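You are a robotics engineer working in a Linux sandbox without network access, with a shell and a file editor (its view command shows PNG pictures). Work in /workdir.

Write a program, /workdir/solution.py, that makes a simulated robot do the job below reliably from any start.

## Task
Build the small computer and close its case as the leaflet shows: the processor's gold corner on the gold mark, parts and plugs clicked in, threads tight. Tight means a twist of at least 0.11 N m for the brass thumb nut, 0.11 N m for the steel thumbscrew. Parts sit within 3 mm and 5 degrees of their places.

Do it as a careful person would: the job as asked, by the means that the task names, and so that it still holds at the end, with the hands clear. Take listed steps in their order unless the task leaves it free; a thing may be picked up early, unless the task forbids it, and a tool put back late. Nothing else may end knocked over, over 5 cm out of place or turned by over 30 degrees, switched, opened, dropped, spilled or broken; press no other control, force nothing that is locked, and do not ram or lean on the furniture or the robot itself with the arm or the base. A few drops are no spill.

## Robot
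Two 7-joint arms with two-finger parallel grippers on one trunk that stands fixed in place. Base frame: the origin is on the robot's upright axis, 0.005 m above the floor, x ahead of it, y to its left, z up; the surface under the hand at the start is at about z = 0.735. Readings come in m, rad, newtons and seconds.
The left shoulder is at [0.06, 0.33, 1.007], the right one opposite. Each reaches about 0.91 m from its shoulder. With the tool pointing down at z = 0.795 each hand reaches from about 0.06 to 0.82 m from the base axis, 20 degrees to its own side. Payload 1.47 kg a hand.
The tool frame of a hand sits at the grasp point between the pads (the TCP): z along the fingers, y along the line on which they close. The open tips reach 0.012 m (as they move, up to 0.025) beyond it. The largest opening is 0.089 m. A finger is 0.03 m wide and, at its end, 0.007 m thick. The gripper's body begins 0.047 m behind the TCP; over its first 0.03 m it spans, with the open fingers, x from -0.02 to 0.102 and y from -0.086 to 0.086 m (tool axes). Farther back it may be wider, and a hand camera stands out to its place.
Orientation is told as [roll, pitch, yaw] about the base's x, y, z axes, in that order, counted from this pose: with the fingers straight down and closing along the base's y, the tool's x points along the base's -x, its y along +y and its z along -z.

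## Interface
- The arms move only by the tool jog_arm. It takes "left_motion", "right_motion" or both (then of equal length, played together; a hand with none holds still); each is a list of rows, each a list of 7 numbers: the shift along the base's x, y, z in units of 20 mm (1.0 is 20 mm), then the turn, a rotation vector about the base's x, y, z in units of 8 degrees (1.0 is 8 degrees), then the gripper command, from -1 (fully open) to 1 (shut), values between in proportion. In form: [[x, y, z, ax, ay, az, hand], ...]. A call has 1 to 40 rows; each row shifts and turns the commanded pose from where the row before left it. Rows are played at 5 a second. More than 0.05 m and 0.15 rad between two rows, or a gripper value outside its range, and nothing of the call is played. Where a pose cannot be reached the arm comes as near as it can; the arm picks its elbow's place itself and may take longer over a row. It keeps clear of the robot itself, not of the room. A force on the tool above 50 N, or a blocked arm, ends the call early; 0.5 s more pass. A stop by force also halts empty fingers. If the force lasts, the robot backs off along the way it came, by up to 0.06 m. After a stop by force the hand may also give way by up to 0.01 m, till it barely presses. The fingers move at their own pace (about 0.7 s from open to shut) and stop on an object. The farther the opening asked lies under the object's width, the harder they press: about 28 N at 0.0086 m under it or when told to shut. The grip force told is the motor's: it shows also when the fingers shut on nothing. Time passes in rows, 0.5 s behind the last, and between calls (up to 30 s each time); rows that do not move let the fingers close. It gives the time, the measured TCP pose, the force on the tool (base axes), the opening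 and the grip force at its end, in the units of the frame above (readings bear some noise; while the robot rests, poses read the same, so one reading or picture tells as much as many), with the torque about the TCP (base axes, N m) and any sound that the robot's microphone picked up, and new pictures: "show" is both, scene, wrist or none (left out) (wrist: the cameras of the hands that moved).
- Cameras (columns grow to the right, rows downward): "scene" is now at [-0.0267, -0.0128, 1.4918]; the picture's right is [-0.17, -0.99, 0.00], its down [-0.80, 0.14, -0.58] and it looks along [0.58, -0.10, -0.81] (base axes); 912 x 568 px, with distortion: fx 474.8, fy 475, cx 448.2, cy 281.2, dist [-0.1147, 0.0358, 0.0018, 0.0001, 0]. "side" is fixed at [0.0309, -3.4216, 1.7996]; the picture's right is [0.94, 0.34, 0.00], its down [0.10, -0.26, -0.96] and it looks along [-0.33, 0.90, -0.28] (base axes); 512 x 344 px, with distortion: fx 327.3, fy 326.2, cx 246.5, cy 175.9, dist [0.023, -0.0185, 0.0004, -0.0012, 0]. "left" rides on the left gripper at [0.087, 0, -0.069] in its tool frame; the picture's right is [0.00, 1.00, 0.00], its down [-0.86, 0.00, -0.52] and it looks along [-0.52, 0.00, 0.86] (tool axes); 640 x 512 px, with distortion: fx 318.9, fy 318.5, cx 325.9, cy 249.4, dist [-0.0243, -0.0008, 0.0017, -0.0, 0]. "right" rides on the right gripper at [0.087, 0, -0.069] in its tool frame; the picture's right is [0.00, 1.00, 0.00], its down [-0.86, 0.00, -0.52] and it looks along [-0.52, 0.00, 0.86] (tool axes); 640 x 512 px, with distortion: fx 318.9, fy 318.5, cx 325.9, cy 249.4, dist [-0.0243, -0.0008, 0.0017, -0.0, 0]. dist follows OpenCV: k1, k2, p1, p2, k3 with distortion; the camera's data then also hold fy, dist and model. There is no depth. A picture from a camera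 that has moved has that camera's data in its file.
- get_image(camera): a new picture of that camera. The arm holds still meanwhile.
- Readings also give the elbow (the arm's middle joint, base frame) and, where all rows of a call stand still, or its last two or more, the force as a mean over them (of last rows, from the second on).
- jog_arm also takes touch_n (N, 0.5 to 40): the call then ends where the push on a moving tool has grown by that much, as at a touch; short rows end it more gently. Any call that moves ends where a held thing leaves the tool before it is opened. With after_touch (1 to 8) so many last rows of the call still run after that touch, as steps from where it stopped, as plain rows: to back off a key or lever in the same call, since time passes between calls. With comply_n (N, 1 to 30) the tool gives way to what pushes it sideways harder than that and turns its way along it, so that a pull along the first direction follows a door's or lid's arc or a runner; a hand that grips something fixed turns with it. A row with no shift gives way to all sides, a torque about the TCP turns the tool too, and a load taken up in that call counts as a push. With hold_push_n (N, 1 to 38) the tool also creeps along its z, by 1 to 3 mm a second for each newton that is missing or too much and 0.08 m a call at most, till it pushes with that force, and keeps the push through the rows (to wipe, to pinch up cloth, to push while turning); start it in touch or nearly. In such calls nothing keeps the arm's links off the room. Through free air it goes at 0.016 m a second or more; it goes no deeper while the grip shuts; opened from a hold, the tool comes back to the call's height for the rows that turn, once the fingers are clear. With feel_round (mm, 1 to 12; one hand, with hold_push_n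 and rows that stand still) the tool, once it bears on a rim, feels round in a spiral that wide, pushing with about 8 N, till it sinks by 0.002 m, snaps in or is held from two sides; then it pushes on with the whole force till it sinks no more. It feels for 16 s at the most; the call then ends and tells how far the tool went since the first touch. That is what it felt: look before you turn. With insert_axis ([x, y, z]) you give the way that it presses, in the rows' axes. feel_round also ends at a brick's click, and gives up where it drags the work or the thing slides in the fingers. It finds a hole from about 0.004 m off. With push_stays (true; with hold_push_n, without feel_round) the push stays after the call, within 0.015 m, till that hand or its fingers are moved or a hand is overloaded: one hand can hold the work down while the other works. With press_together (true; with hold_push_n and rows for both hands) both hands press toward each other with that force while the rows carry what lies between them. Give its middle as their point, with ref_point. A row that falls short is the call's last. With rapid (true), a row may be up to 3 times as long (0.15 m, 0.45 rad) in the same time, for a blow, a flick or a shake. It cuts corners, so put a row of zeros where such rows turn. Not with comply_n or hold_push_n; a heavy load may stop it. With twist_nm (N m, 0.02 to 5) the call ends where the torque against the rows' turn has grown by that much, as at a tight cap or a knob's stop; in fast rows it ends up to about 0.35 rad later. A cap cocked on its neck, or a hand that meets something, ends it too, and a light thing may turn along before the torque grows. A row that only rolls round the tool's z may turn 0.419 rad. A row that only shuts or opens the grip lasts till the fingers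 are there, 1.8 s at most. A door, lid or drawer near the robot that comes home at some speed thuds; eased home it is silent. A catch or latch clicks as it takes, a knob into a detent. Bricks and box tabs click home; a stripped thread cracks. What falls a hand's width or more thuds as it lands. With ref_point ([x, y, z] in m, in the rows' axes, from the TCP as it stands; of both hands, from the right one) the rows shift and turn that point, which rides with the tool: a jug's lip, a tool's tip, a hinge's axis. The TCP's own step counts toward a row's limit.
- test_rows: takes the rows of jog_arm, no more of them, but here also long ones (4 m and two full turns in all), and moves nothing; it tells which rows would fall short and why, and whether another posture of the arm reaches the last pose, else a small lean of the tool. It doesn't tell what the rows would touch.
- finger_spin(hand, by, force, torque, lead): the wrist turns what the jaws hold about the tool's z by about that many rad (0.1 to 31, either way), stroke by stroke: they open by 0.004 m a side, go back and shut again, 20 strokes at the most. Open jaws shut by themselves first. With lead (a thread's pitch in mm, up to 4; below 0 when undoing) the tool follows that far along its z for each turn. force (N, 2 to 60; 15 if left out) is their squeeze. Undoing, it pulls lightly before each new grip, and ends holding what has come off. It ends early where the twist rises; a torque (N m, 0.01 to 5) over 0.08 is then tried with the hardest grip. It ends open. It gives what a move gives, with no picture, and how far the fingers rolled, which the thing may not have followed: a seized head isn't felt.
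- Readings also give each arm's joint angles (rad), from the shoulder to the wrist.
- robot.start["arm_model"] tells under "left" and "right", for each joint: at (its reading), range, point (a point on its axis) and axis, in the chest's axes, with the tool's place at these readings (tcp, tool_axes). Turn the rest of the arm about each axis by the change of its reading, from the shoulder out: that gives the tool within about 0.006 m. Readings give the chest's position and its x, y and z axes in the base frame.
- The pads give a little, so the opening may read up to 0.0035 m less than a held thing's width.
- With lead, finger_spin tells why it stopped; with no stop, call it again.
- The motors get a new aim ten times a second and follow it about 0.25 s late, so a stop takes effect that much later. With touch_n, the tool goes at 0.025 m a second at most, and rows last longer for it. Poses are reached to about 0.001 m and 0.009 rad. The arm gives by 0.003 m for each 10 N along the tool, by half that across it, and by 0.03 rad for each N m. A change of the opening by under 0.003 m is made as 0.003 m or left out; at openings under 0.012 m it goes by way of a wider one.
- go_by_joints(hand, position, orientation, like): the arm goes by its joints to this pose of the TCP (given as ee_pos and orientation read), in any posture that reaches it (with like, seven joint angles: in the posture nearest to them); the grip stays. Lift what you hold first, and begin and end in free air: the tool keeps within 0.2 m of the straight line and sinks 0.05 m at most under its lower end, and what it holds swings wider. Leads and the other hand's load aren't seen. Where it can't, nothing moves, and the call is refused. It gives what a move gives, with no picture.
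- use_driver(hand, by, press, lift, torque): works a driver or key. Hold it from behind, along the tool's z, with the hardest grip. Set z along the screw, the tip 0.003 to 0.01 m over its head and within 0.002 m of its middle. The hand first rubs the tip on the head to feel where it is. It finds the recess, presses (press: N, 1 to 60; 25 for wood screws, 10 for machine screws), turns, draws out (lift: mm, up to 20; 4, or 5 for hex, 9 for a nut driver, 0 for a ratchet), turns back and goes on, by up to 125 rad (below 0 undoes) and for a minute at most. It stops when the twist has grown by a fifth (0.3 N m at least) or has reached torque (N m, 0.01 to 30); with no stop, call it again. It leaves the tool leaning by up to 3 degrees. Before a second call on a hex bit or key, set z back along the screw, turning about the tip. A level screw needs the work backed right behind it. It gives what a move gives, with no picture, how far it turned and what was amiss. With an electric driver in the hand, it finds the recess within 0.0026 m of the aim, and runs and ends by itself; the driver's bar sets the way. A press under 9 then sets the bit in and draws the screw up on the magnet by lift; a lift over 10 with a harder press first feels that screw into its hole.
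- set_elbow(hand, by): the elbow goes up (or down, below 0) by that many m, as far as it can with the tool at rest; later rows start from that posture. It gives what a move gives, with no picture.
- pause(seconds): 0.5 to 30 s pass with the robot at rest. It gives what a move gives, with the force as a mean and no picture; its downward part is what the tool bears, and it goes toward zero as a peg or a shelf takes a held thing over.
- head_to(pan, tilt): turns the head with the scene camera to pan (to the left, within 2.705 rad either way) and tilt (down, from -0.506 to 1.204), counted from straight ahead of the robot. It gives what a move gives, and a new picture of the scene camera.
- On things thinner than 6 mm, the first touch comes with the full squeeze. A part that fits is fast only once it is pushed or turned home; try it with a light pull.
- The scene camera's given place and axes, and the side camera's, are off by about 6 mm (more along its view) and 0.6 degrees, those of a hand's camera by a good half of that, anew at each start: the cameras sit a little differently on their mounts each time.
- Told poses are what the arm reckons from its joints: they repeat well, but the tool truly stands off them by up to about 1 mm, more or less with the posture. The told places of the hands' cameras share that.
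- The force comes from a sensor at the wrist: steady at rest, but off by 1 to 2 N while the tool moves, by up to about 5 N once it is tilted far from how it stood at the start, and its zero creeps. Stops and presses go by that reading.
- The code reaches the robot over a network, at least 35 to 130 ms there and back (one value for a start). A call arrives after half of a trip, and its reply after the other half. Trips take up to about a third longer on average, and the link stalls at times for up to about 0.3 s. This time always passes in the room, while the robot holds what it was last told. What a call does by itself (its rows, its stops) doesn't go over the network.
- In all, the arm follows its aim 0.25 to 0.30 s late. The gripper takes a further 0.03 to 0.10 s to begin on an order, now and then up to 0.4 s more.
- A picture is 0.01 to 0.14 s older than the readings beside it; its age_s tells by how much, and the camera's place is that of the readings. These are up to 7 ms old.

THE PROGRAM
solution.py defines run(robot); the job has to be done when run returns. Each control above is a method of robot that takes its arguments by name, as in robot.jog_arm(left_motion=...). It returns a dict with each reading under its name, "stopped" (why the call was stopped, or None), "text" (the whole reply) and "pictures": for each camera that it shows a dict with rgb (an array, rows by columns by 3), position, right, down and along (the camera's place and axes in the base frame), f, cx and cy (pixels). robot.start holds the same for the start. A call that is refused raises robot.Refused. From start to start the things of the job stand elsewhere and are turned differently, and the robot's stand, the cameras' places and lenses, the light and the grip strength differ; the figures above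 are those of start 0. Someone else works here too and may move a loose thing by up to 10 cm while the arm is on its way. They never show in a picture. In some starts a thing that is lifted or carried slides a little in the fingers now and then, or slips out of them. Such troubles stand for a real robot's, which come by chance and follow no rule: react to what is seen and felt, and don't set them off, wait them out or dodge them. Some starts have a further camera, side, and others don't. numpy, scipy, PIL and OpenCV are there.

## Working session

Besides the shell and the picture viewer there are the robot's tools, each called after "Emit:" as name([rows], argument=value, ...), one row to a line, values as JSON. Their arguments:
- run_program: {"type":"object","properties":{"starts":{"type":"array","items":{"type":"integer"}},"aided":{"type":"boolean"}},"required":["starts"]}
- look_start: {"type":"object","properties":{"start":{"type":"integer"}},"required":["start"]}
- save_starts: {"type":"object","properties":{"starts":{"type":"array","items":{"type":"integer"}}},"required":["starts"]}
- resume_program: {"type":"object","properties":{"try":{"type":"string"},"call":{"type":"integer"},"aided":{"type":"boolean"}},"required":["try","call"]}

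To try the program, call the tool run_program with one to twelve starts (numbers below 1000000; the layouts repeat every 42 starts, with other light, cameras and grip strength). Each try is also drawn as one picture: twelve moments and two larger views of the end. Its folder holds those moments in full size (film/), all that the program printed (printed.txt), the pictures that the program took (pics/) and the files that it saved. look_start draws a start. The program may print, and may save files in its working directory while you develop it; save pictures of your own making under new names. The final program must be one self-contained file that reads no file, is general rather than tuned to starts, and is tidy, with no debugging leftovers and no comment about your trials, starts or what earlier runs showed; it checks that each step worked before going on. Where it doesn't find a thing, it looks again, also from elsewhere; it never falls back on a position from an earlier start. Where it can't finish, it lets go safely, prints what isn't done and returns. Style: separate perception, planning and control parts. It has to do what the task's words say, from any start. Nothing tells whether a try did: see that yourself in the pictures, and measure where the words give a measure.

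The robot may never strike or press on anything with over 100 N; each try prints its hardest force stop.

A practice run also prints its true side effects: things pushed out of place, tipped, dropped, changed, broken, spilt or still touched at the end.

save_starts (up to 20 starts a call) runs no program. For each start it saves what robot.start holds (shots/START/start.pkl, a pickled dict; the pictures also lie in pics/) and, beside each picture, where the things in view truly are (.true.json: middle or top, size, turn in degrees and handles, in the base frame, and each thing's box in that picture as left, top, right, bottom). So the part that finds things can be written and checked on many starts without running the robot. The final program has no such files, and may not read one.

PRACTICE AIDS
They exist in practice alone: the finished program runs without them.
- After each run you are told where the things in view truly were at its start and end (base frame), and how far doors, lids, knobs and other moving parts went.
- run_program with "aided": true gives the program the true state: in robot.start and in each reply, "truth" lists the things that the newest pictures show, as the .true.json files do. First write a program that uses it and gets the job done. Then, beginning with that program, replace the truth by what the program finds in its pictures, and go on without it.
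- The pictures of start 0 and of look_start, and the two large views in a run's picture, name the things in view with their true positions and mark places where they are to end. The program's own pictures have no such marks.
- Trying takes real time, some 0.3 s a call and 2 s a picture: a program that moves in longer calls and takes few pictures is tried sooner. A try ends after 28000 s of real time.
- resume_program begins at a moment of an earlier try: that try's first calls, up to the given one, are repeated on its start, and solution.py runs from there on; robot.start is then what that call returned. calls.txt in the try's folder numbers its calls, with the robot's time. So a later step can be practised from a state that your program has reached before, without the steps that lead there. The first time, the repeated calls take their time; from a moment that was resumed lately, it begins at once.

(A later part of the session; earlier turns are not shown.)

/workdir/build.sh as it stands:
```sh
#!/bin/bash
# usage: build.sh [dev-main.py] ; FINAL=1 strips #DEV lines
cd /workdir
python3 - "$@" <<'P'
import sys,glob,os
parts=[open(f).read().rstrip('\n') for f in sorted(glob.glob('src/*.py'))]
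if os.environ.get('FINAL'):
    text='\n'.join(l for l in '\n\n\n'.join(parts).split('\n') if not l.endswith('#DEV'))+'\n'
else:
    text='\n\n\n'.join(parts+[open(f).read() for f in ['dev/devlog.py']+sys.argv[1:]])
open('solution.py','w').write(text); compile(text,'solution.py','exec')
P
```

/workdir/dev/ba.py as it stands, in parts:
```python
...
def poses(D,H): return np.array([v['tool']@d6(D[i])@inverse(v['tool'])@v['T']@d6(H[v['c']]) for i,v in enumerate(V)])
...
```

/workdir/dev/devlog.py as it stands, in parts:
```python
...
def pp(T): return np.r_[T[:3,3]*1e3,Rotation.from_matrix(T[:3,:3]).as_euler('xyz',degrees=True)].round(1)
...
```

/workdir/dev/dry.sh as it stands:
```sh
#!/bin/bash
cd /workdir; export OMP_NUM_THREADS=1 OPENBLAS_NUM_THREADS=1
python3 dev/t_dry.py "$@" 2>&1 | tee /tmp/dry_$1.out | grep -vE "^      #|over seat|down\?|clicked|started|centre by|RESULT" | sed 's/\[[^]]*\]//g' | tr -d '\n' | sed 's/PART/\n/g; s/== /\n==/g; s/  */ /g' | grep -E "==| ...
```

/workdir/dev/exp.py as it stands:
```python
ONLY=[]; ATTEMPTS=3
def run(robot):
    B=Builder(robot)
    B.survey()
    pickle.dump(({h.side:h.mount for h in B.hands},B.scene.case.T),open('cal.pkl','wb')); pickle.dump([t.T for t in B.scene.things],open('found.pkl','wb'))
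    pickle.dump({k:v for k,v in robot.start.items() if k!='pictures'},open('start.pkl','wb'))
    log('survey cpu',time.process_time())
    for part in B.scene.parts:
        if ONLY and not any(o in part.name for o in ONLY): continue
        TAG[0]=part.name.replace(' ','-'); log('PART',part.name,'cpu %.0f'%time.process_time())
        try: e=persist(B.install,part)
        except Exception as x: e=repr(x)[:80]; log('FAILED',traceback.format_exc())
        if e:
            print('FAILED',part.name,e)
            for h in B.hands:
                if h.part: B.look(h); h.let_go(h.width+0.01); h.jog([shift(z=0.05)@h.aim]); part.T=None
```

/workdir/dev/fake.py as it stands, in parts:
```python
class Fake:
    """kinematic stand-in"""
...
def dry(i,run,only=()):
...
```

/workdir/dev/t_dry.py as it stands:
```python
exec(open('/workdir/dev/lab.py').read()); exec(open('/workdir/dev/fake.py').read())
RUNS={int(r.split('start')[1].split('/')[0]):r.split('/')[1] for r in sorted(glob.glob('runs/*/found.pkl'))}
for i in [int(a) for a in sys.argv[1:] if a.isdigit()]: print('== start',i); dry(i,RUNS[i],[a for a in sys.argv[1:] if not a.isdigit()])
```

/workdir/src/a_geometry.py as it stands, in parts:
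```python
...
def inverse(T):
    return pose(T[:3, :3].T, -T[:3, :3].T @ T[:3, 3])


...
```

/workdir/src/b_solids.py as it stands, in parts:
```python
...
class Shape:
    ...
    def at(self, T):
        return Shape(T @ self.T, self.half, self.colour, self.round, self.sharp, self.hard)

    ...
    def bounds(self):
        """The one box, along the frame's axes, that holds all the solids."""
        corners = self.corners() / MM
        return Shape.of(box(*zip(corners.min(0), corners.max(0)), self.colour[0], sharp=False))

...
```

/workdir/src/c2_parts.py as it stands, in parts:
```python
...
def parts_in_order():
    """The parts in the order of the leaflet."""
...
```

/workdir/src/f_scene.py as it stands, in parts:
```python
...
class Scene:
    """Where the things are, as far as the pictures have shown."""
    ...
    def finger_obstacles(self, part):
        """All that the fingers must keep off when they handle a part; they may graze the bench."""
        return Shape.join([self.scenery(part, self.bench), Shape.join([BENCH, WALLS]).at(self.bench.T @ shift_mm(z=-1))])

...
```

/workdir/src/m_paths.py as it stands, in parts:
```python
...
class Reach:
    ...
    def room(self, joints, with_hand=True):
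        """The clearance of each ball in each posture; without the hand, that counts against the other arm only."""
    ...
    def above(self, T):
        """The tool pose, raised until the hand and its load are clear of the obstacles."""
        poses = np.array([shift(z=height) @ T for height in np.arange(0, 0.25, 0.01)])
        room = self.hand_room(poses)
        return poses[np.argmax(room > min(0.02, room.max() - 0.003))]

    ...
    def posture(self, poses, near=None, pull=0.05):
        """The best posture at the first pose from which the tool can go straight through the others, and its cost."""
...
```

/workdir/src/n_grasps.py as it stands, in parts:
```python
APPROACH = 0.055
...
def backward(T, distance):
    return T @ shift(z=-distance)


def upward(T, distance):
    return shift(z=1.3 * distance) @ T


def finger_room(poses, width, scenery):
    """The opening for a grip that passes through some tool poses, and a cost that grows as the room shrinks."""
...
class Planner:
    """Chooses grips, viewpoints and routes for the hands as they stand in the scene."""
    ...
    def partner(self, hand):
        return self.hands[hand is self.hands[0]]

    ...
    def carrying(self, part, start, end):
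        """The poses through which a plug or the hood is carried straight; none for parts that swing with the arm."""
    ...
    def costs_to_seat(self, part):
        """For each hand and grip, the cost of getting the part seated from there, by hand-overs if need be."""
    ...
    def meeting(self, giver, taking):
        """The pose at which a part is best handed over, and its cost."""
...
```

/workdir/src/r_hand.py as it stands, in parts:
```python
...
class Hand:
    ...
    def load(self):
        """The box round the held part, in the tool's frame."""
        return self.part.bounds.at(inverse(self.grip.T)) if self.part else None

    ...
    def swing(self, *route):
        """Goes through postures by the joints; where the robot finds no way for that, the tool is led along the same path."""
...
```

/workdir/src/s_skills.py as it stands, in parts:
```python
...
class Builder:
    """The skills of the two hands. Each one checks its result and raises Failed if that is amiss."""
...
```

```bash
cd /workdir && ./build.sh dev/exp.py && cat dev/lab.py | head -12 && (time dev/dry.sh 0 1 > /tmp/a.txt & time dev/dry.sh 2 3 > /tmp/b.txt; wait; cat /tmp/a.txt /tmp/b.txt)
```

```text
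import glob,os,sys,pickle,time
os.makedirs('/tmp/t',exist_ok=True); os.chdir('/tmp/t')
for _f in sorted(glob.glob('/workdir/src/*.py'))+['/workdir/dev/devlog.py']: exec(compile(open(_f).read(),_f,'exec'))
os.chdir('/workdir'); sys.path.insert(0,'/workdir/dev')
from tools import mont
np.set_printoptions(precision=2,suppress=True,linewidth=200,legacy='1.25')
log=print
def load_view(f,mounts=None):
    d=pickle.load(open(f,'rb')); v=View.__new__(View); v.__dict__.update(d); v.blinds=Shape(*d['blinds']); v.mount=np.eye(4) if mounts is None else mounts[v.side]; v.name=os.path.basename(f)[2:-4]; v.n=int(v.name.split('_')[0]); return v
def load_run(run,mounts=None,pat='*'):
    return sorted((load_view(f,mounts) for f in glob.glob(f'/workdir/runs/{run}/v_{pat}.pkl')),key=lambda v:v.n)
def gam(im,g=0.7): return (255*(im/255.)**g).astype(np.uint8)
==start 0views 18
 processor pick right 1 cost 0.04 width 38.0 open 55.9 seat cost 0.02 open 55.9 FELT processor cpu 0.9
 cooler pick left 0 cost 0.10 width 58.0 open 75.9 seat cost 0.03 open 75.9 FELT cooler cpu 1.6
 rear thumb nut pick right 2 cost 3.50 width 8.0 open 25.9 hand over 0 cost 3.49 + 0.59 seat cost 0.74 open 35.9 top at -5.0 cpu 4.1
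 front thumb nut pick left 7 cost 6.83 width 18.0 open 35.9 hand over 2 cost 6.32 + 0.71 hand over 0 cost 3.47 + 0.60 seat cost 0.72 open 35.9 top at -5.0 cpu 7.8
 clock cell pick right 1 cost 0.06 width 3.2 open 21.1 seat cost 0.04 open 21.1 FELT clock cell top at cpu 1.5
 heat sink pick left 1 cost 0.04 width 32.0 open 49.9 seat cost 0.03 open 49.9 FELT heat sink top at cpu 1.6
 left memory module pick left 1 cost 0.72 width 6.8 open 24.7 seat cost 0.69 open 15.6 FELT left memory module top at cpu 1.7
 right memory module pick left 5 cost 1.86 width 6.8 open 24.7 seat cost 2.48 open 11.1 FELT right memory module top at cpu 1.0
 sound card pick left 1 cost 0.11 width 1.6 open 19.5 seat cost 0.10 open 19.5 FELT sound card top at cpu 1.0
 network card pick left 1 cost 0.11 width 1.6 open 19.5 seat cost 0.10 open 19.5 FELT network card top at cpu 1.1
 case fan pick left 3 cost 3.92 width 60.0 open 77.9 hand over 0 cost 3.91 + 0.57 seat cost 1.16 open 68.8 FELT case fan top at cpu 2.9
 data plug pick right 2 cost 7.03 width 15.7 open 19.9 hand over 1 cost 4.23 + 0.00 seat cost 0.64 open 16.8 FELT data plug top at cpu 1.3
 power plug pick right 2 cost 7.47 width 29.3 open 42.0 hand over 0 cost 4.96 + 0.00 seat cost 1.40 open 16.8 FELT power plug top at cpu 1.0
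 rear disk pick left 1 cost 0.11 width 7.0 open 24.9 seat cost 0.08 open 24.9 FELT rear disk top at cpu 1.5
 middle disk pick left 0 cost 0.25 width 7.0 open 24.9 seat cost 0.22 open 19.7 FELT middle disk top at cpu 1.9
 front disk pick left 0 cost 0.24 width 7.0 open 24.9 seat cost 0.22 open 19.7 FELT front disk top at cpu 1.8
 hood pick right 0 cost 0.91 width 17.4 open 35.3 seat cost 0.17 open 35.3 FELT hood cpu 0.9
 left thumbscrew pick left 13 cost 3.88 width 3.5 open 21.4 hand over 0 cost 3.86 + 0.79 seat cost 1.11 open 35.9 top at -5.0 cpu 9.9
 right thumbscrew pick left 12 cost 3.63 width 3.5 open 21.4 hand over 0 cost 3.54 + 0.81 seat cost 0.79 open 35.9 top at -5.0 cpu 8.8calls 633 time 1080.100000000041
==start 1views 18
 processor pick right 1 cost 0.05 width 38.0 open 55.9 seat cost 0.03 open 55.9 FELT processor cpu 1.1
 cooler pick right 0 cost 0.05 width 58.0 open 75.9 seat cost 0.03 open 75.9 FELT cooler cpu 1.8
 rear thumb nut pick left 8 cost 9.24 width 48.8 open 66.7 hand over 2 cost 6.36 + 0.77 hand over 1 cost 3.48 + 0.64 seat cost 0.73 open 35.9 top at -5.0 cpu 11.0
 front thumb nut pick right 3 cost 3.64 width 8.0 open 20.7 hand over 1 cost 3.47 + 0.60 seat cost 0.72 open 35.9 top at -5.0 cpu 5.9
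 clock cell pick left 0 cost 0.07 width 3.2 open 21.1 seat cost 0.04 open 21.1 FELT clock cell top at cpu 2.0
 heat sink pick right 0 cost 0.04 width 32.0 open 49.9 seat cost 0.03 open 49.9 FELT heat sink top at cpu 2.4
 left memory module pick left 1 cost 0.72 width 6.8 open 24.7 seat cost 0.69 open 15.6 FELT left memory module top at cpu 1.3
 right memory module pick left 1 cost 2.51 width 6.8 open 24.7 seat cost 2.49 open 11.1 FELT right memory module top at cpu 1.4
 sound card pick left 1 cost 0.12 width 1.6 open 19.5 seat cost 0.10 open 19.5 FELT sound card top at cpu 1.2
 network card pick left 1 cost 0.12 width 1.6 open 19.5 seat cost 0.10 open 19.5 FELT network card top at cpu 0.9
 case fan pick right 2 cost 3.93 width 60.0 open 77.9 hand over 1 cost 3.92 + 0.61 seat cost 1.17 open 68.8 FELT case fan top at cpu 3.3
 data plug pick right 2 cost 7.24 width 15.7 open 19.9 hand over 1 cost 4.42 + 0.00 seat cost 0.64 open 16.8 FELT data plug top at cpu 1.1
 power plug pick right 2 cost 7.59 width 29.3 open 42.0 hand over 0 cost 5.00 + 0.00 seat cost 1.40 open 16.8 FELT power plug top at cpu 1.0
 rear disk pick left 1 cost 0.39 width 7.0 open 24.9 seat cost 0.27 open 24.9 FELT rear disk top at cpu 1.7
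 middle disk pick left 0 cost 0.27 width 7.0 open 24.9 seat cost 0.23 open 19.7 FELT middle disk top at cpu 2.6
 front disk pick left 0 cost 0.25 width 7.0 open 24.9 seat cost 0.23 open 19.7 FELT front disk top at cpu 1.8
 hood pick right 0 cost 1.20 width 17.4 open 35.3 seat cost 0.18 open 35.3 FELT hood cpu 0.8
 left thumbscrew pick left 13 cost 3.59 width 3.5 open 21.4 hand over 1 cost 3.58 + 0.90 seat cost 0.83 open 35.9 top at -5.0 cpu 10.4
 right thumbscrew pick left 12 cost 3.58 width 3.5 open 21.4 hand over 1 cost 3.56 + 0.95 seat cost 0.81 open 35.9 top at -5.0 cpu 8.7calls 1285 time 1137.2000000000446
==start 2views 18
 processor pick left 1 cost 0.04 width 38.0 open 55.9 seat cost 0.02 open 55.9 FELT processor cpu 1.3
 cooler pick right 1 cost 0.04 width 58.0 open 75.9 seat cost 0.02 open 75.9 FELT cooler cpu 1.5
 rear thumb nut pick left 3 cost 3.59 width 8.0 open 25.9 hand over 0 cost 3.56 + 0.52 seat cost 0.81 open 35.9 top at -5.0 cpu 4.1
 front thumb nut pick right 8 cost 9.36 width 18.0 open 35.9 hand over 2 cost 6.22 + 0.65 hand over 0 cost 3.47 + 0.51 seat cost 0.72 open 35.9 top at -5.0 cpu 7.5
 clock cell pick left 0 cost 0.05 width 3.2 open 21.1 seat cost 0.03 open 21.1 FELT clock cell top at cpu 1.9
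 heat sink pick right 1 cost 0.04 width 32.0 open 49.9 seat cost 0.02 open 49.9 FELT heat sink top at cpu 2.1
 left memory module pick left 5 cost 1.79 width 6.8 open 15.6 seat cost 0.66 open 15.6 FELT left memory module top at cpu 1.0
 right memory module pick left 5 cost 3.03 width 6.8 open 24.7 seat cost 2.46 open 11.1 FELT right memory module top at cpu 1.0
 sound card pick left 1 cost 0.57 width 1.6 open 19.5 seat cost 0.55 open 19.5 FELT sound card FAILED sound card it is not fast in its seat cpu 0.8
 network card pick left 1 cost 0.13 width 1.6 open 19.5 seat cost 0.11 open 19.5 FELT network card top at cpu 1.0
 case fan pick left 2 cost 4.54 width 60.0 open 77.9 hand over 1 cost 4.23 + 0.56 seat cost 1.48 open 68.8 FELT case fan top at cpu 2.5
 data plug pick right 2 cost 7.19 width 15.7 open 19.9 hand over 1 cost 4.62 + 0.00 seat cost 0.65 open 16.8 FELT data plug top at cpu 1.2
 power plug pick right 4 cost 12.52 width 37.0 open 45.8 set aside FAILED power plug the fingers have no room to take it cpu 2.2
 rear disk pick left 6 cost 2.04 width 7.0 open 24.9 seat cost 0.27 open 24.9 FELT rear disk top at cpu 4.8
 middle disk pick left 3 cost 0.67 width 7.0 open 24.9 seat cost 0.22 open 19.7 FELT middle disk top at cpu 1.5
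 front disk pick left 2 cost 0.64 width 7.0 open 24.9 seat cost 0.21 open 19.7 FELT front disk top at cpu 1.6
 hoodFAILED hood the fingers have no room to take it cpu 0.2
 left thumbscrew pick right 16 cost 11.39 width 22.0 open 39.9 set aside pick right 16 cost 13.14 width 13.7 open 31.6 set aside pick right 16 cost 13.14 width 13.7 open 31.6 set aside pick 
 right thumbscrewFAILED right thumbscrew it was not found cpu 6.1calls 594 time 1035.0000000000346
==start 3views 18
 processor pick right 1 cost 0.05 width 38.0 open 55.9 seat cost 0.02 open 55.9 FELT processor cpu 1.3
 cooler pick right 0 cost 0.39 width 58.0 open 75.9 FAILED cooler the right arm has no free way cpu 1.2
 rear thumb nut pick left 7 cost 6.69 width 18.0 open 35.9 hand over 2 cost 6.36 + 0.71 hand over 0 cost 3.51 + 0.63 seat cost 0.76 open 35.9 top at -5.0 cpu 6.4
 front thumb nut pick right 2 cost 3.72 width 8.0 open 25.9 hand over 0 cost 3.63 + 0.61 seat cost 0.88 open 35.9 top at -5.0 cpu 5.1
 clock cell pick right 1 cost 0.06 width 3.2 open 21.1 seat cost 0.04 open 21.1 FELT clock cell top at cpu 1.4
 heat sink pick right 1 cost 0.29 width 32.0 open 49.9 seat cost 0.02 open 49.9 FAILED heat sink the right arm has no free way cpu 0.9
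 left memory module pick left 1 cost 0.76 width 6.8 open 24.7 seat cost 0.71 open 15.6 FELT left memory module top at cpu 1.4
 right memory module pick left 2 cost 2.07 width 6.8 open 24.7 seat cost 2.58 open 11.1 FELT right memory module top at cpu 1.7
 sound card pick left 1 cost 0.14 width 1.6 open 19.5 seat cost 0.12 open 19.5 FELT sound card top at cpu 1.0
 network card pick left 1 cost 0.15 width 1.6 open 19.5 seat cost 0.13 open 19.5 FELT network card top at cpu 1.1
 case fan pick left 2 cost 3.95 width 60.0 open 77.9 hand over 1 cost 3.91 + 0.65 seat cost 1.16 open 68.8 FELT case fan top at cpu 3.0
 data plug pick left 3 cost 7.17 width 15.7 open 19.9 hand over 1 cost 4.43 + 0.00 FAILED data plug the right arm has no free way cpu 0.4
 power plug pick right 4 cost 12.00 width 37.0 open 54.9 set aside FAILED power plug the fingers have no room to take it cpu 3.0
 rear disk pick left 1 cost 0.34 width 7.0 open 24.9 seat cost 0.08 open 24.9 FELT rear disk top at cpu 2.1
 middle disk pick left 0 cost 0.26 width 7.0 open 24.9 seat cost 0.23 open 19.7 FELT middle disk top at cpu 2.3
 front disk pick left 1 cost 0.26 width 7.0 open 24.9 seat cost 0.23 open 19.7 FELT front disk top at cpu 2.3
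 hood pick right 1 cost 2.61 width 17.4 open 35.3 seat cost 0.17 open 35.3 FELT hood cpu 0.7
 left thumbscrew pick right 13 cost 3.96 width 3.5 open 21.4 hand over 0 cost 3.57 + 1.05 seat cost 0.82 open 35.9 top at -5.0 cpu 9.5
 right thumbscrew pick right 9 cost 6.41 width 18.0 open 35.9 hand over 12 cost 6.38 + 1.06 hand over 1 cost 3.57 + 0.85 seat cost 0.82 open 35.9 top at -5.0 cpu 11.1calls 1178 time 1025.000
real	1m54.156s
user	1m53.052s
sys	0m0.124s

real	1m58.450s
user	3m50.862s
sys	0m0.196s
```

```bash
cd /workdir && cat src/k_kinematics.py; ls runs/*/found.pkl; cat > /tmp/q.py <<'E'
exec(open('/workdir/dev/lab.py').read())
for r in sorted(glob.glob('runs/*/found.pkl')):
    F=pickle.load(open(r,'rb')); S=Scene(parts_in_order())
    d={t.name:T for t,T in zip(S.things,F)}
    print(r[5:-10],'case',pp(F[0])[[0,1,2,5]],'hood',pp(d['hood'])[[0,1,5]], 'rel',pp(inverse(F[0])@d['hood'])[[0,1,5]],[k for k,v in d.items() if v is None])
E
python3 /tmp/q.py
```

```text
# ======================================================================================
# Planning: postures, paths, grasps and viewpoints
# ======================================================================================

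TIGHTEST_FOLD = 2.85  # of the elbow: beyond it the wrist meets the arm's own foot
JOINT_STIFFNESS = np.array((1200, 1200, 800, 800, 800, 640, 640))
TOOL_GIVE = np.diag((0.17 * MM, 0.17 * MM, 0.3 * MM, 0.028, 0.028, 0.028))


class Kinematics:
    """Closed-form kinematics of one arm, built from the model that the robot tells."""

    def __init__(self, model, chest):
        self.at = np.array(model["at"])
        self.low, self.high = np.array(model["range"]).T
        self.high[3] = TIGHTEST_FOLD
        self.points = apply(chest, model["point"])
        self.axes = unit(np.array(model["axis"]) @ chest[:3, :3].T)
        tool_axes = Rotation.from_matrix(np.array(model["tool_axes"]).T).as_matrix()
        self.tool = chest @ pose(tool_axes, model["tcp"])
        shoulder, upper, elbow, wrist, flange = self.points[[0, 2, 3, 4, 6]]
        hinge, ahead, across = self.axes[3], self.axes[4] * np.sign(self.axes[4] @ (wrist - elbow)), self.axes[5]
        balls = [(2, elbow, 0.06), (4, wrist, 0.055), (1, shoulder - 0.07 * self.axes[1], 0.065),
                 (2, (shoulder + upper) / 2, 0.065), (3, elbow + 0.095 * hinge, 0.06),
                 (3, wrist - 0.27 * ahead + 0.07 * hinge, 0.055), (4, wrist + 0.035 * across, 0.055),
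                 (4, wrist - 0.085 * ahead + 0.035 * across, 0.05), (5, wrist - 0.02 * across, 0.055),
                 (5, flange - self.axes[6] * ((flange - wrist) @ self.axes[6]), 0.055), (5, flange, 0.05)]
        balls += [(3, wrist - back * ahead, 0.055) for back in (0.12, 0.18, 0.25)]
        self.ball_links, self.ball_places, self.ball_radii = (np.array(column) for column in zip(*balls))
        self.shoulder = shoulder

    def forward(self, joints):
        """Tool poses and the places of the balls that stand for the arm, for an array of postures."""
        angles = np.atleast_2d(joints) - self.at
        T, places = np.eye(4), np.zeros((len(angles), len(self.ball_links), 3))
        for link, (axis, point, angle) in enumerate(zip(self.axes, self.points, angles.T)):
            step = np.tile(np.eye(4), (len(angles), 1, 1))
            step[:, :3, :3] = axis_rotations(axis, angle)
            step[:, :3, 3] = point - step[:, :3, :3] @ point
            T = T @ step
            places[:, self.ball_links == link] = apply(T, self.ball_places[self.ball_links == link])
        return T @ self.tool, places

    def give(self, joints):
        """How far the tool is shifted and turned by each newton that pushes on it."""
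        T, *nudged = self.forward(joints + 1e-4 * np.eye(8, 7, -1))[0]
        J = np.array([step_between(T, other) for other in nudged]).T / 1e-4
        return (J / JOINT_STIFFNESS @ J.T + TOOL_GIVE)[:, :3]

    @staticmethod
    def _two_turns(first, second, v, w, branch):
        """Angles a, b with rot(first, a) rot(second, b) v = w for square axes (NaN if none)."""
        along_first, along_second = w @ first, v @ second
        with np.errstate(invalid="ignore"):
            across = branch * np.sqrt(np.sum(v * v, -1) - along_first ** 2 - along_second ** 2 + 1e-9)
        middle = np.outer(along_first, first) + np.outer(along_second, second) \
            + np.outer(across, np.cross(first, second))
        return angle_about(first, middle, w), angle_about(second, v, middle)

    def postures(self, T, count=150):
        """All postures within the joints' ranges that reach T, sampled along the last joint."""
        S, E, W, F = self.points[[0, 3, 4, 6]]
        a = self.axes
        t7 = np.tile(np.linspace(self.low[6], self.high[6], count) - self.at[6], 4)
        wrist_branch, shoulder_branch = np.repeat([[1, 1, -1, -1], [1, -1, 1, -1]], count, axis=1)
        G = T @ inverse(self.tool)
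        R6 = G[:3, :3] @ axis_rotations(a[6], -t7)
        reach = S - apply(G, F) - R6 @ (W - F)
        upper, fore = np.linalg.norm(S - E), np.linalg.norm(W - E)
        bend = angle_about(a[3], S - E, W - E)
        with np.errstate(invalid="ignore"):
            t4 = np.sign(bend) * np.arccos((upper ** 2 + fore ** 2 - np.sum(reach ** 2, 1)) / (2 * upper * fore)) - bend
        t5, t6 = self._two_turns(a[4], a[5], np.einsum("nji,nj->ni", R6, reach),
                                 axis_rotations(a[3], -t4) @ (S - E) + E - W, wrist_branch)
        R3 = R6 @ axis_rotations(a[5], -t6) @ axis_rotations(a[4], -t5) @ axis_rotations(a[3], -t4)
        t1, t2 = self._two_turns(a[0], a[1], np.tile(a[2], (len(t7), 1)), R3 @ a[2], shoulder_branch)
        t3 = angle_about(a[2], a[1], axis_rotations(a[1], -t2) @ axis_rotations(a[0], -t1) @ R3 @ a[1])
        middle = (self.low + self.high) / 2
        joints = middle + wrap(np.stack([t1, t2, t3, t4, t5, t6, t7], 1) + self.at - middle)
        return joints[self.margin(joints) > 0]

    def margin(self, joints):
        """How far each posture is from the nearest end of a joint's range."""
        return np.minimum(joints - self.low, self.high - joints).min(-1)

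    def swivel(self, places):
        """How far the elbow is swung from straight up, about the line from shoulder to wrist."""
        elbow, line = places[:, 0] - self.shoulder, unit(places[:, 1] - self.shoulder)
        side = unit(np.cross(Z, line))
        return np.arctan2(np.sum(elbow * side, 1), np.sum(elbow * np.cross(line, side), 1))
runs/006_start0/found.pkl
runs/006_start2/found.pkl
runs/006_start5/found.pkl
runs/006_start9/found.pkl
runs/008_start1/found.pkl
runs/008_start10/found.pkl
runs/008_start11/found.pkl
runs/008_start3/found.pkl
runs/008_start4/found.pkl
runs/008_start6/found.pkl
runs/008_start7/found.pkl
runs/008_start8/found.pkl
runs/009_start0/found.pkl
runs/010_start0/found.pkl
runs/011_start0/found.pkl
runs/011_start1/found.pkl
runs/012_start0/found.pkl
runs/012_start1/found.pkl
runs/012_start2/found.pkl
006_start0 case [550.8 -60.3 734.3 -13.7] hood [ 526.3 -434.2  -91.8] rel [  64.6 -369.1  -78.1] []
006_start2 case [634.1 -86.1 741.9   6.1] hood [ 713.5 -468.5 -168.7] rel [  38.  -388.7 -174.8] []
006_start5 case [621.2 -40.1 736.4  -7.8] hood [ 728.7 -436.7  -73.7] rel [ 160.6 -378.2  -65.8] []
006_start9 case [529.7 -60.6 730.   10.4] hood [ 650.3 -421.3  130.4] rel [  53.7 -376.5  120. ] []
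008_start1 case [ 516.5 -107.3  741.1   -9.6] hood [ 361.4 -482.3   -7.2] rel [ -90.3 -395.6    2.4] []
008_start10 case [556.  -24.4 746.8  12.1] hood [ 651.6 -392.9  -90.1] rel [  16.5 -380.3 -102.1] []
008_start11 case [557.   -0.6 738.4  -7.8] hood [ 566.6 -422.4  -32.1] rel [  66.8 -416.5  -24.3] []
008_start3 case [489.2  34.1 746.8   6. ] hood [ 460.  -449.6  177.3] rel [ -79.6 -478.1  171.3] []
008_start4 case [569.1  20.  746.2  14.2] hood [ 636.4 -426.8  171. ] rel [ -44.3 -449.7  156.8] []
008_start6 case [512.  -39.6 738.6 -11.2] hood [ 479.9 -436.8 -118.7] rel [  45.5 -395.9 -107.5] []
008_start7 case [542.  -21.7 746.8   7.5] hood [ 507.8 -433.     5.6] rel [ -87.5 -403.4   -1.9] []
008_start8 case [639.   -9.7 738.4 -14. ] hood [ 607.7 -389.4  -95.4] rel [  61.4 -376.   -81.4] []
009_start0 case [550.6 -60.2 734.4 -13.7] hood [ 526.  -434.   -91.8] rel [  64.7 -369.   -78.1] []
010_start0 case [550.6 -60.2 734.3 -13.7] hood [ 526.1 -434.1  -91.8] rel [  64.7 -369.2  -78.1] []
011_start0 case [550.6 -60.2 734.4 -13.7] hood [ 526.  -434.2  -91.8] rel [  64.7 -369.1  -78.1] []
011_start1 case [ 516.6 -107.3  741.    -9.6] hood [ 361.9 -481.9   -7.2] rel [ -90.  -395.2    2.4] []
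012_start0 case [550.6 -60.3 734.2 -13.7] hood [ 526.  -433.9  -91.8] rel [  64.7 -368.8  -78.1] []
012_start1 case [ 516.6 -107.3  741.2   -9.6] hood [ 361.9 -482.2   -7.2] rel [ -90.2 -395.4    2.4] []
012_start2 case [634.1 -86.2 742.1   6.1] hood [ 713.1 -468.7 -168.7] rel [  37.7 -388.7 -174.9] ['right thumbscrew']
```

```bash
cd /workdir && cat >> dev/fake.py <<'E'
def state(i,upto=None):
    """builder with the scene of start i, parts before `upto` seated, hands parked"""
    global save_view
    save_view=lambda *a:None
    run=sorted(glob.glob(f'/workdir/runs/*_start{i}/found.pkl'))[-1]
    R=Fake(i); B=Builder(R); S=B.scene
    for t,T in zip(S.things,pickle.load(open(run,'rb'))): t.T=T
    for h in B.hands: h.swing(B.planner.parked[h])
    for p in S.parts:
        if upto is None or upto in p.name: return B,S,B.planner,p
        p.T=S.case.T@p.seat; p.seated=True; p.home=('case',p.seat)
E
cat > /tmp/q.py <<'E'
exec(open('/workdir/dev/lab.py').read()); exec(open('/workdir/dev/fake.py').read())
log=lambda *a:None
for i,name in ((2,'power'),(3,'power'),(2,'hood')):
    B,S,P,p=state(i,name); costs=P.costs_to_seat(p)
    print(i,name,[(h.side,round(c,1)) for (h,g),c in costs.items()])
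    carried=P.carrying(p,p.T,S.case.T@(p.seat if p.meeting is None else p.meeting))
    for (h,g),c in costs.items():
        T=p.T@g.T
        if T[2,2]<-.3:
            later=[q@g.T for q in carried]
            reach=P.reach(h,P.parked[P.partner(h)],p,load=p.bounds.at(inverse(g.T)))
            print(' ',h.side,pp(T),finger_room([T,backward(T,.02),backward(T,APPROACH),*later],g.width,S.finger_obstacles(p)),[round(reach.posture([q])[1],1) for q in [reach.above(backward(T,APPROACH)),T,*later]],pp(reach.above(backward(T,APPROACH)))[2])
B,S,P,p=state(2,'sound')
for h in B.hands:
  for g in p.presses:
    T=S.case.T@p.seat@g.T; reach=P.reach(h,P.parked[P.partner(h)],p,load=p.bounds.at(inverse(g.T)))
    print(h.side,pp(T),[round(reach.posture([q])[1],1) for q in [reach.above(upward(T,APPROACH)),T]],pp(reach.above(upward(T,APPROACH)))[2])
E
python3 /tmp/q.py; grep -B12 "FAILED cooler" /tmp/dry_2.out | cut -c1-170
```

```text
2 power [('left', inf), ('left', inf), ('left', 4.6), ('left', 4.6), ('right', 1.8), ('right', 7.4), ('right', inf), ('right', inf)]
  left [ 737.1 -220.4  814.2  180.    -0.  -173.9] (0.0888, inf) [inf, inf, inf, inf] 919.2
  left [ 737.1 -220.4  814.2 -180.     0.     6.1] (0.0888, inf) [inf, inf, inf, inf] 919.2
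  right [ 737.1 -220.4  814.2  180.    -0.  -173.9] (0.0888, inf) [0.5, 0.3, 0.1, 0.0] 919.2
  right [ 737.1 -220.4  814.2 -180.     0.     6.1] (0.0888, inf) [0.0, 0.0, 0.0, 0.0] 919.2
3 power [('left', inf), ('left', inf), ('left', 4.9), ('left', 4.9), ('right', 2.1), ('right', 7.7), ('right', inf), ('right', inf)]
  left [ 591.8 -100.3  819.  -180.    -0.  -174. ] (0.042, 2.15) [0.0, 0.0, 0.5, inf] 924.0
  left [ 591.8 -100.3  819.   180.     0.     6. ] (0.0888, inf) [0.0, 0.0, 0.5, inf] 924.0
  right [ 591.8 -100.3  819.  -180.    -0.  -174. ] (0.042, 2.15) [0.0, 0.0, 0.1, 0.0] 924.0
  right [ 591.8 -100.3  819.   180.     0.     6. ] (0.0888, inf) [0.0, 0.0, 0.0, 0.0] 924.0
2 hood [('left', inf), ('left', inf), ('right', 0.2), ('right', 0.2)]
  left [ 722.9 -466.8  895.3  180.     0.   -78.7] (0.0353, 0.0) [inf, inf, inf, inf, inf, inf, inf, inf, inf, inf, 0.3] 950.3
  left [ 722.9 -466.8  895.3 -180.    -0.   101.3] (0.0353, 0.0) [inf, inf, inf, inf, inf, inf, inf, inf, inf, inf, 0.3] 950.3
  right [ 722.9 -466.8  895.3  180.     0.   -78.7] (0.0353, 0.0) [0.0, 0.0, inf, 0.0, 0.0, 0.0, 0.0, 0.0, 0.0, 0.0, 0.0] 950.3
  right [ 722.9 -466.8  895.3 -180.    -0.   101.3] (0.0353, 0.0) [0.0, 0.0, inf, 0.0, 0.0, 0.2, 0.0, 0.0, 0.0, 0.0, 0.0] 950.3
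left [ 682.    30.5  846.7 -180.    -0.    96.1] [inf, 0.0] 978.2
left [682.   30.5 846.7 180.    0.  -83.9] [inf, 0.0] 978.2
right [ 682.    30.5  846.7 -180.    -0.    96.1] [inf, 1.1] 978.2
right [682.   30.5 846.7 180.    0.  -83.9] [inf, 1.1] 978.2
  FELT processor [ 0.  0. -3.  0.  0.  0.]
      #636 t=90.2 R jog  p [480.8  87.6 791.7] err [ 0. -0.  0.] F [0. 0. 0.] w 55.9  
      #637 t=91.9 R jog  p [480.8  87.6 831.7] err [ 0. -0.  0.] F [0. 0. 0.] w 55.9  
  RESULT processor [0. 0. 0. 0. 0. 0.]
      #638 t=94.4 L go_  p [407.2 280.3 951. ] err [0. 0. 0.] F [0. 0. 0.] w 7.0  
      #639 t=96.9 L go_  p [ 551.4  238.5 1263.2] err [0. 0. 0.] F [0. 0. 0.] w 7.0  
      #640 t=99.4 L go_  p [ 400.   339.9 1130. ] err [0. 0. 0.] F [0. 0. 0.] w 7.0  
  cpu 1.3
PART cooler
  pick right 0 cost 0.39 width 58.0 open 75.9 [317.7 316.5 792.2 180.    0.   17. ]
      #641 t=100.1 R jog  p [480.8  87.6 851.7] err [ 0. -0.  0.] F [0. 0. 0.] w 55.9  
      #642 t=100.8 R jog  p [480.8  87.6 851.7] err [ 0. -0.  0.] F [0. 0. 0.] w 75.9  
FAILED cooler the right arm has no free way
```

```bash
cd /workdir && cat > /tmp/q.py <<'E'
exec(open('/workdir/dev/lab.py').read()); exec(open('/workdir/dev/fake.py').read())
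log=lambda *a:None
r0=Planner.route
def route(self,hand,poses):
    r=r0(self,hand,poses)
    if r is None:
        reach = self.reach(hand, hands_meet=bool(self.partner(hand).part)); o=self.partner(hand)
        q,c=reach.posture([reach.above(poses[0]), *poses], hand.joints)
        print('NO ROUTE',hand.side,pp(poses[0]),'q',q,c,'from',hand.joints,'partner',o.joints,'parked',self.parked[o])
        if q is not None: print('   room',self.reach(hand).room(q).round(3), self.reach(hand).room(hand.joints).min())
    return r
Planner.route=route
dry(3,'008_start3',['cooler','proc','heat','cell','data'])
for i in (2,3):
  B,S,P,p=state(i,'power'); h=B.hands[0]
  for g in p.grips:
    T=S.case.T@p.seat@g.T; M=S.case.T@p.meeting@g.T; reach=P.reach(h,P.parked[P.partner(h)],p,load=p.bounds.at(inverse(g.T)))
    print(i,h.side,pp(T),finger_room([T,upward(T,.02),upward(T,APPROACH),M],g.width,S.finger_obstacles(p)),[reach.posture([q]) for q in [reach.above(upward(T,APPROACH)),T,M]],pp(reach.above(upward(T,APPROACH)))[2])
E
python3 /tmp/q.py
```

```text
NO ROUTE right [317.7 316.5 847.2 180.    0.   17. ] q [ 1.1   0.97  0.2   0.93 -0.17  1.25  0.96] 0.49781055714508937 from [ 0.78  0.53 -0.    1.66  0.    0.95  0.68] partner [-0.13 -0.44  0.07  2.    0.03  1.59 -0.06] parked [-0.36 -0.46  0.24  2.    0.11  1.59 -0.14]
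   room [[0.12 0.05 0.2  0.12 0.03 0.1  0.07 0.1  0.03 0.01 0.08 0.12 0.17 0.17 0.03 0.04 0.08 0.03 0.04 0.09 0.1  0.1 ]] 0.024879136102008245
NO ROUTE right [416.  157.2 807.8 180.    0.    6. ] q [ 0.93  0.55  0.01  1.6  -0.01  0.99  0.84] 0.0227589671193033 from [ 1.03  0.69  0.11  1.43 -0.08  1.02  1.05] partner [-0.13 -0.44  0.07  2.    0.03  1.59 -0.06] parked [-0.36 -0.46  0.24  2.    0.11  1.59 -0.14]
   room [[0.14 0.12 0.2  0.15 0.05 0.13 0.11 0.17 0.13 0.06 0.12 0.2  0.23 0.19 0.03 0.04 0.09 0.03 0.02 0.06 0.09 0.06 0.02 0.04 0.02 0.04 0.02 0.04 0.02 0.04]] 0.018143612188894258
NO ROUTE left [ 512.3 -123.3  874.   180.    -0.   -84. ] q [-1.74 -1.68  1.01  1.25  1.88  2.05 -1.21] 2.8612288790678093 from [-0.13 -0.44  0.07  2.    0.03  1.59 -0.06] partner [ 1.03  0.69  0.11  1.43 -0.08  1.02  1.05] parked [-0.22 -0.39 -0.05  1.96 -0.02  1.58 -0.27]
   room [[0.06 0.13 0.11 0.07 0.05 0.03 0.12 0.07 0.13 0.2  0.14 0.06 0.05 0.07 0.03 0.02 0.05 0.03 0.04 0.09 0.08 0.1 ]] 0.018126611701381676
NO ROUTE right [408.1  30.7 897.9 125.    0.    6. ] q [ 1.09  0.84 -0.04  1.17 -0.51  1.94  0.96] inf from [-0.22 -0.39 -0.05  1.96 -0.02  1.58 -0.27] partner [ 1.14  1.11 -0.44  0.81  0.05  1.79 -0.64] parked [-0.36 -0.46  0.24  2.    0.11  1.59 -0.14]
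   room [[ 0.   -0.01  0.2   0.13  0.04  0.   -0.01 -0.09 -0.    0.07  0.09 -0.07 -0.08 -0.05  0.05  0.03  0.03  0.07  0.09  0.12  0.07  0.08]] 0.0934520999708576
2 left [ 657.3 -133.   797.5  180.    -0.  -173.9] (0.016800000000000002, 1.3499999999999999) [(None, inf), (None, inf), (array([0.55, 0.97, 0.03, 1.23, 1.3 , 0.71, 2.85]), 0.44694180317935706)] 899.0
2 left [ 657.3 -133.   797.5 -180.     0.     6.1] (0.0888, inf) [(None, inf), (None, inf), (array([ 0.46,  0.97,  0.17,  1.24,  1.18,  0.65, -0.27]), 0.0879956896527533)] 899.0
3 left [ 512.3  -12.7  802.3 -180.    -0.  -174. ] (0.016800000000000002, 1.3499999999999999) [(array([ 0.68,  0.38, -0.04,  1.73,  0.02,  1.03, -2.4 ]), 0.00017980449559472323), (array([ 0.67,  0.53, -0.02,  1.82,  0.02,  0.79, -2.4 ]), 9.929262375390309e-05), (array([ 1.01,  0.49, -0.56,  2.1 ,  1.76,  0.94,  2.4 ]), 0.1939965201917335)] 903.8
3 left [512.3 -12.7 802.3 180.    0.    6. ] (0.0888, inf) [(array([ 0.63,  0.38,  0.02,  1.73, -0.01,  1.03,  0.76]), 4.441769925120514e-05), (array([ 0.64,  0.53,  0.01,  1.82, -0.01,  0.79,  0.76]), 2.41968482074807e-05), (array([ 0.81,  0.44, -0.33,  2.09,  1.71,  0.85, -0.76]), 0.1528336601389232)] 903.8
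```

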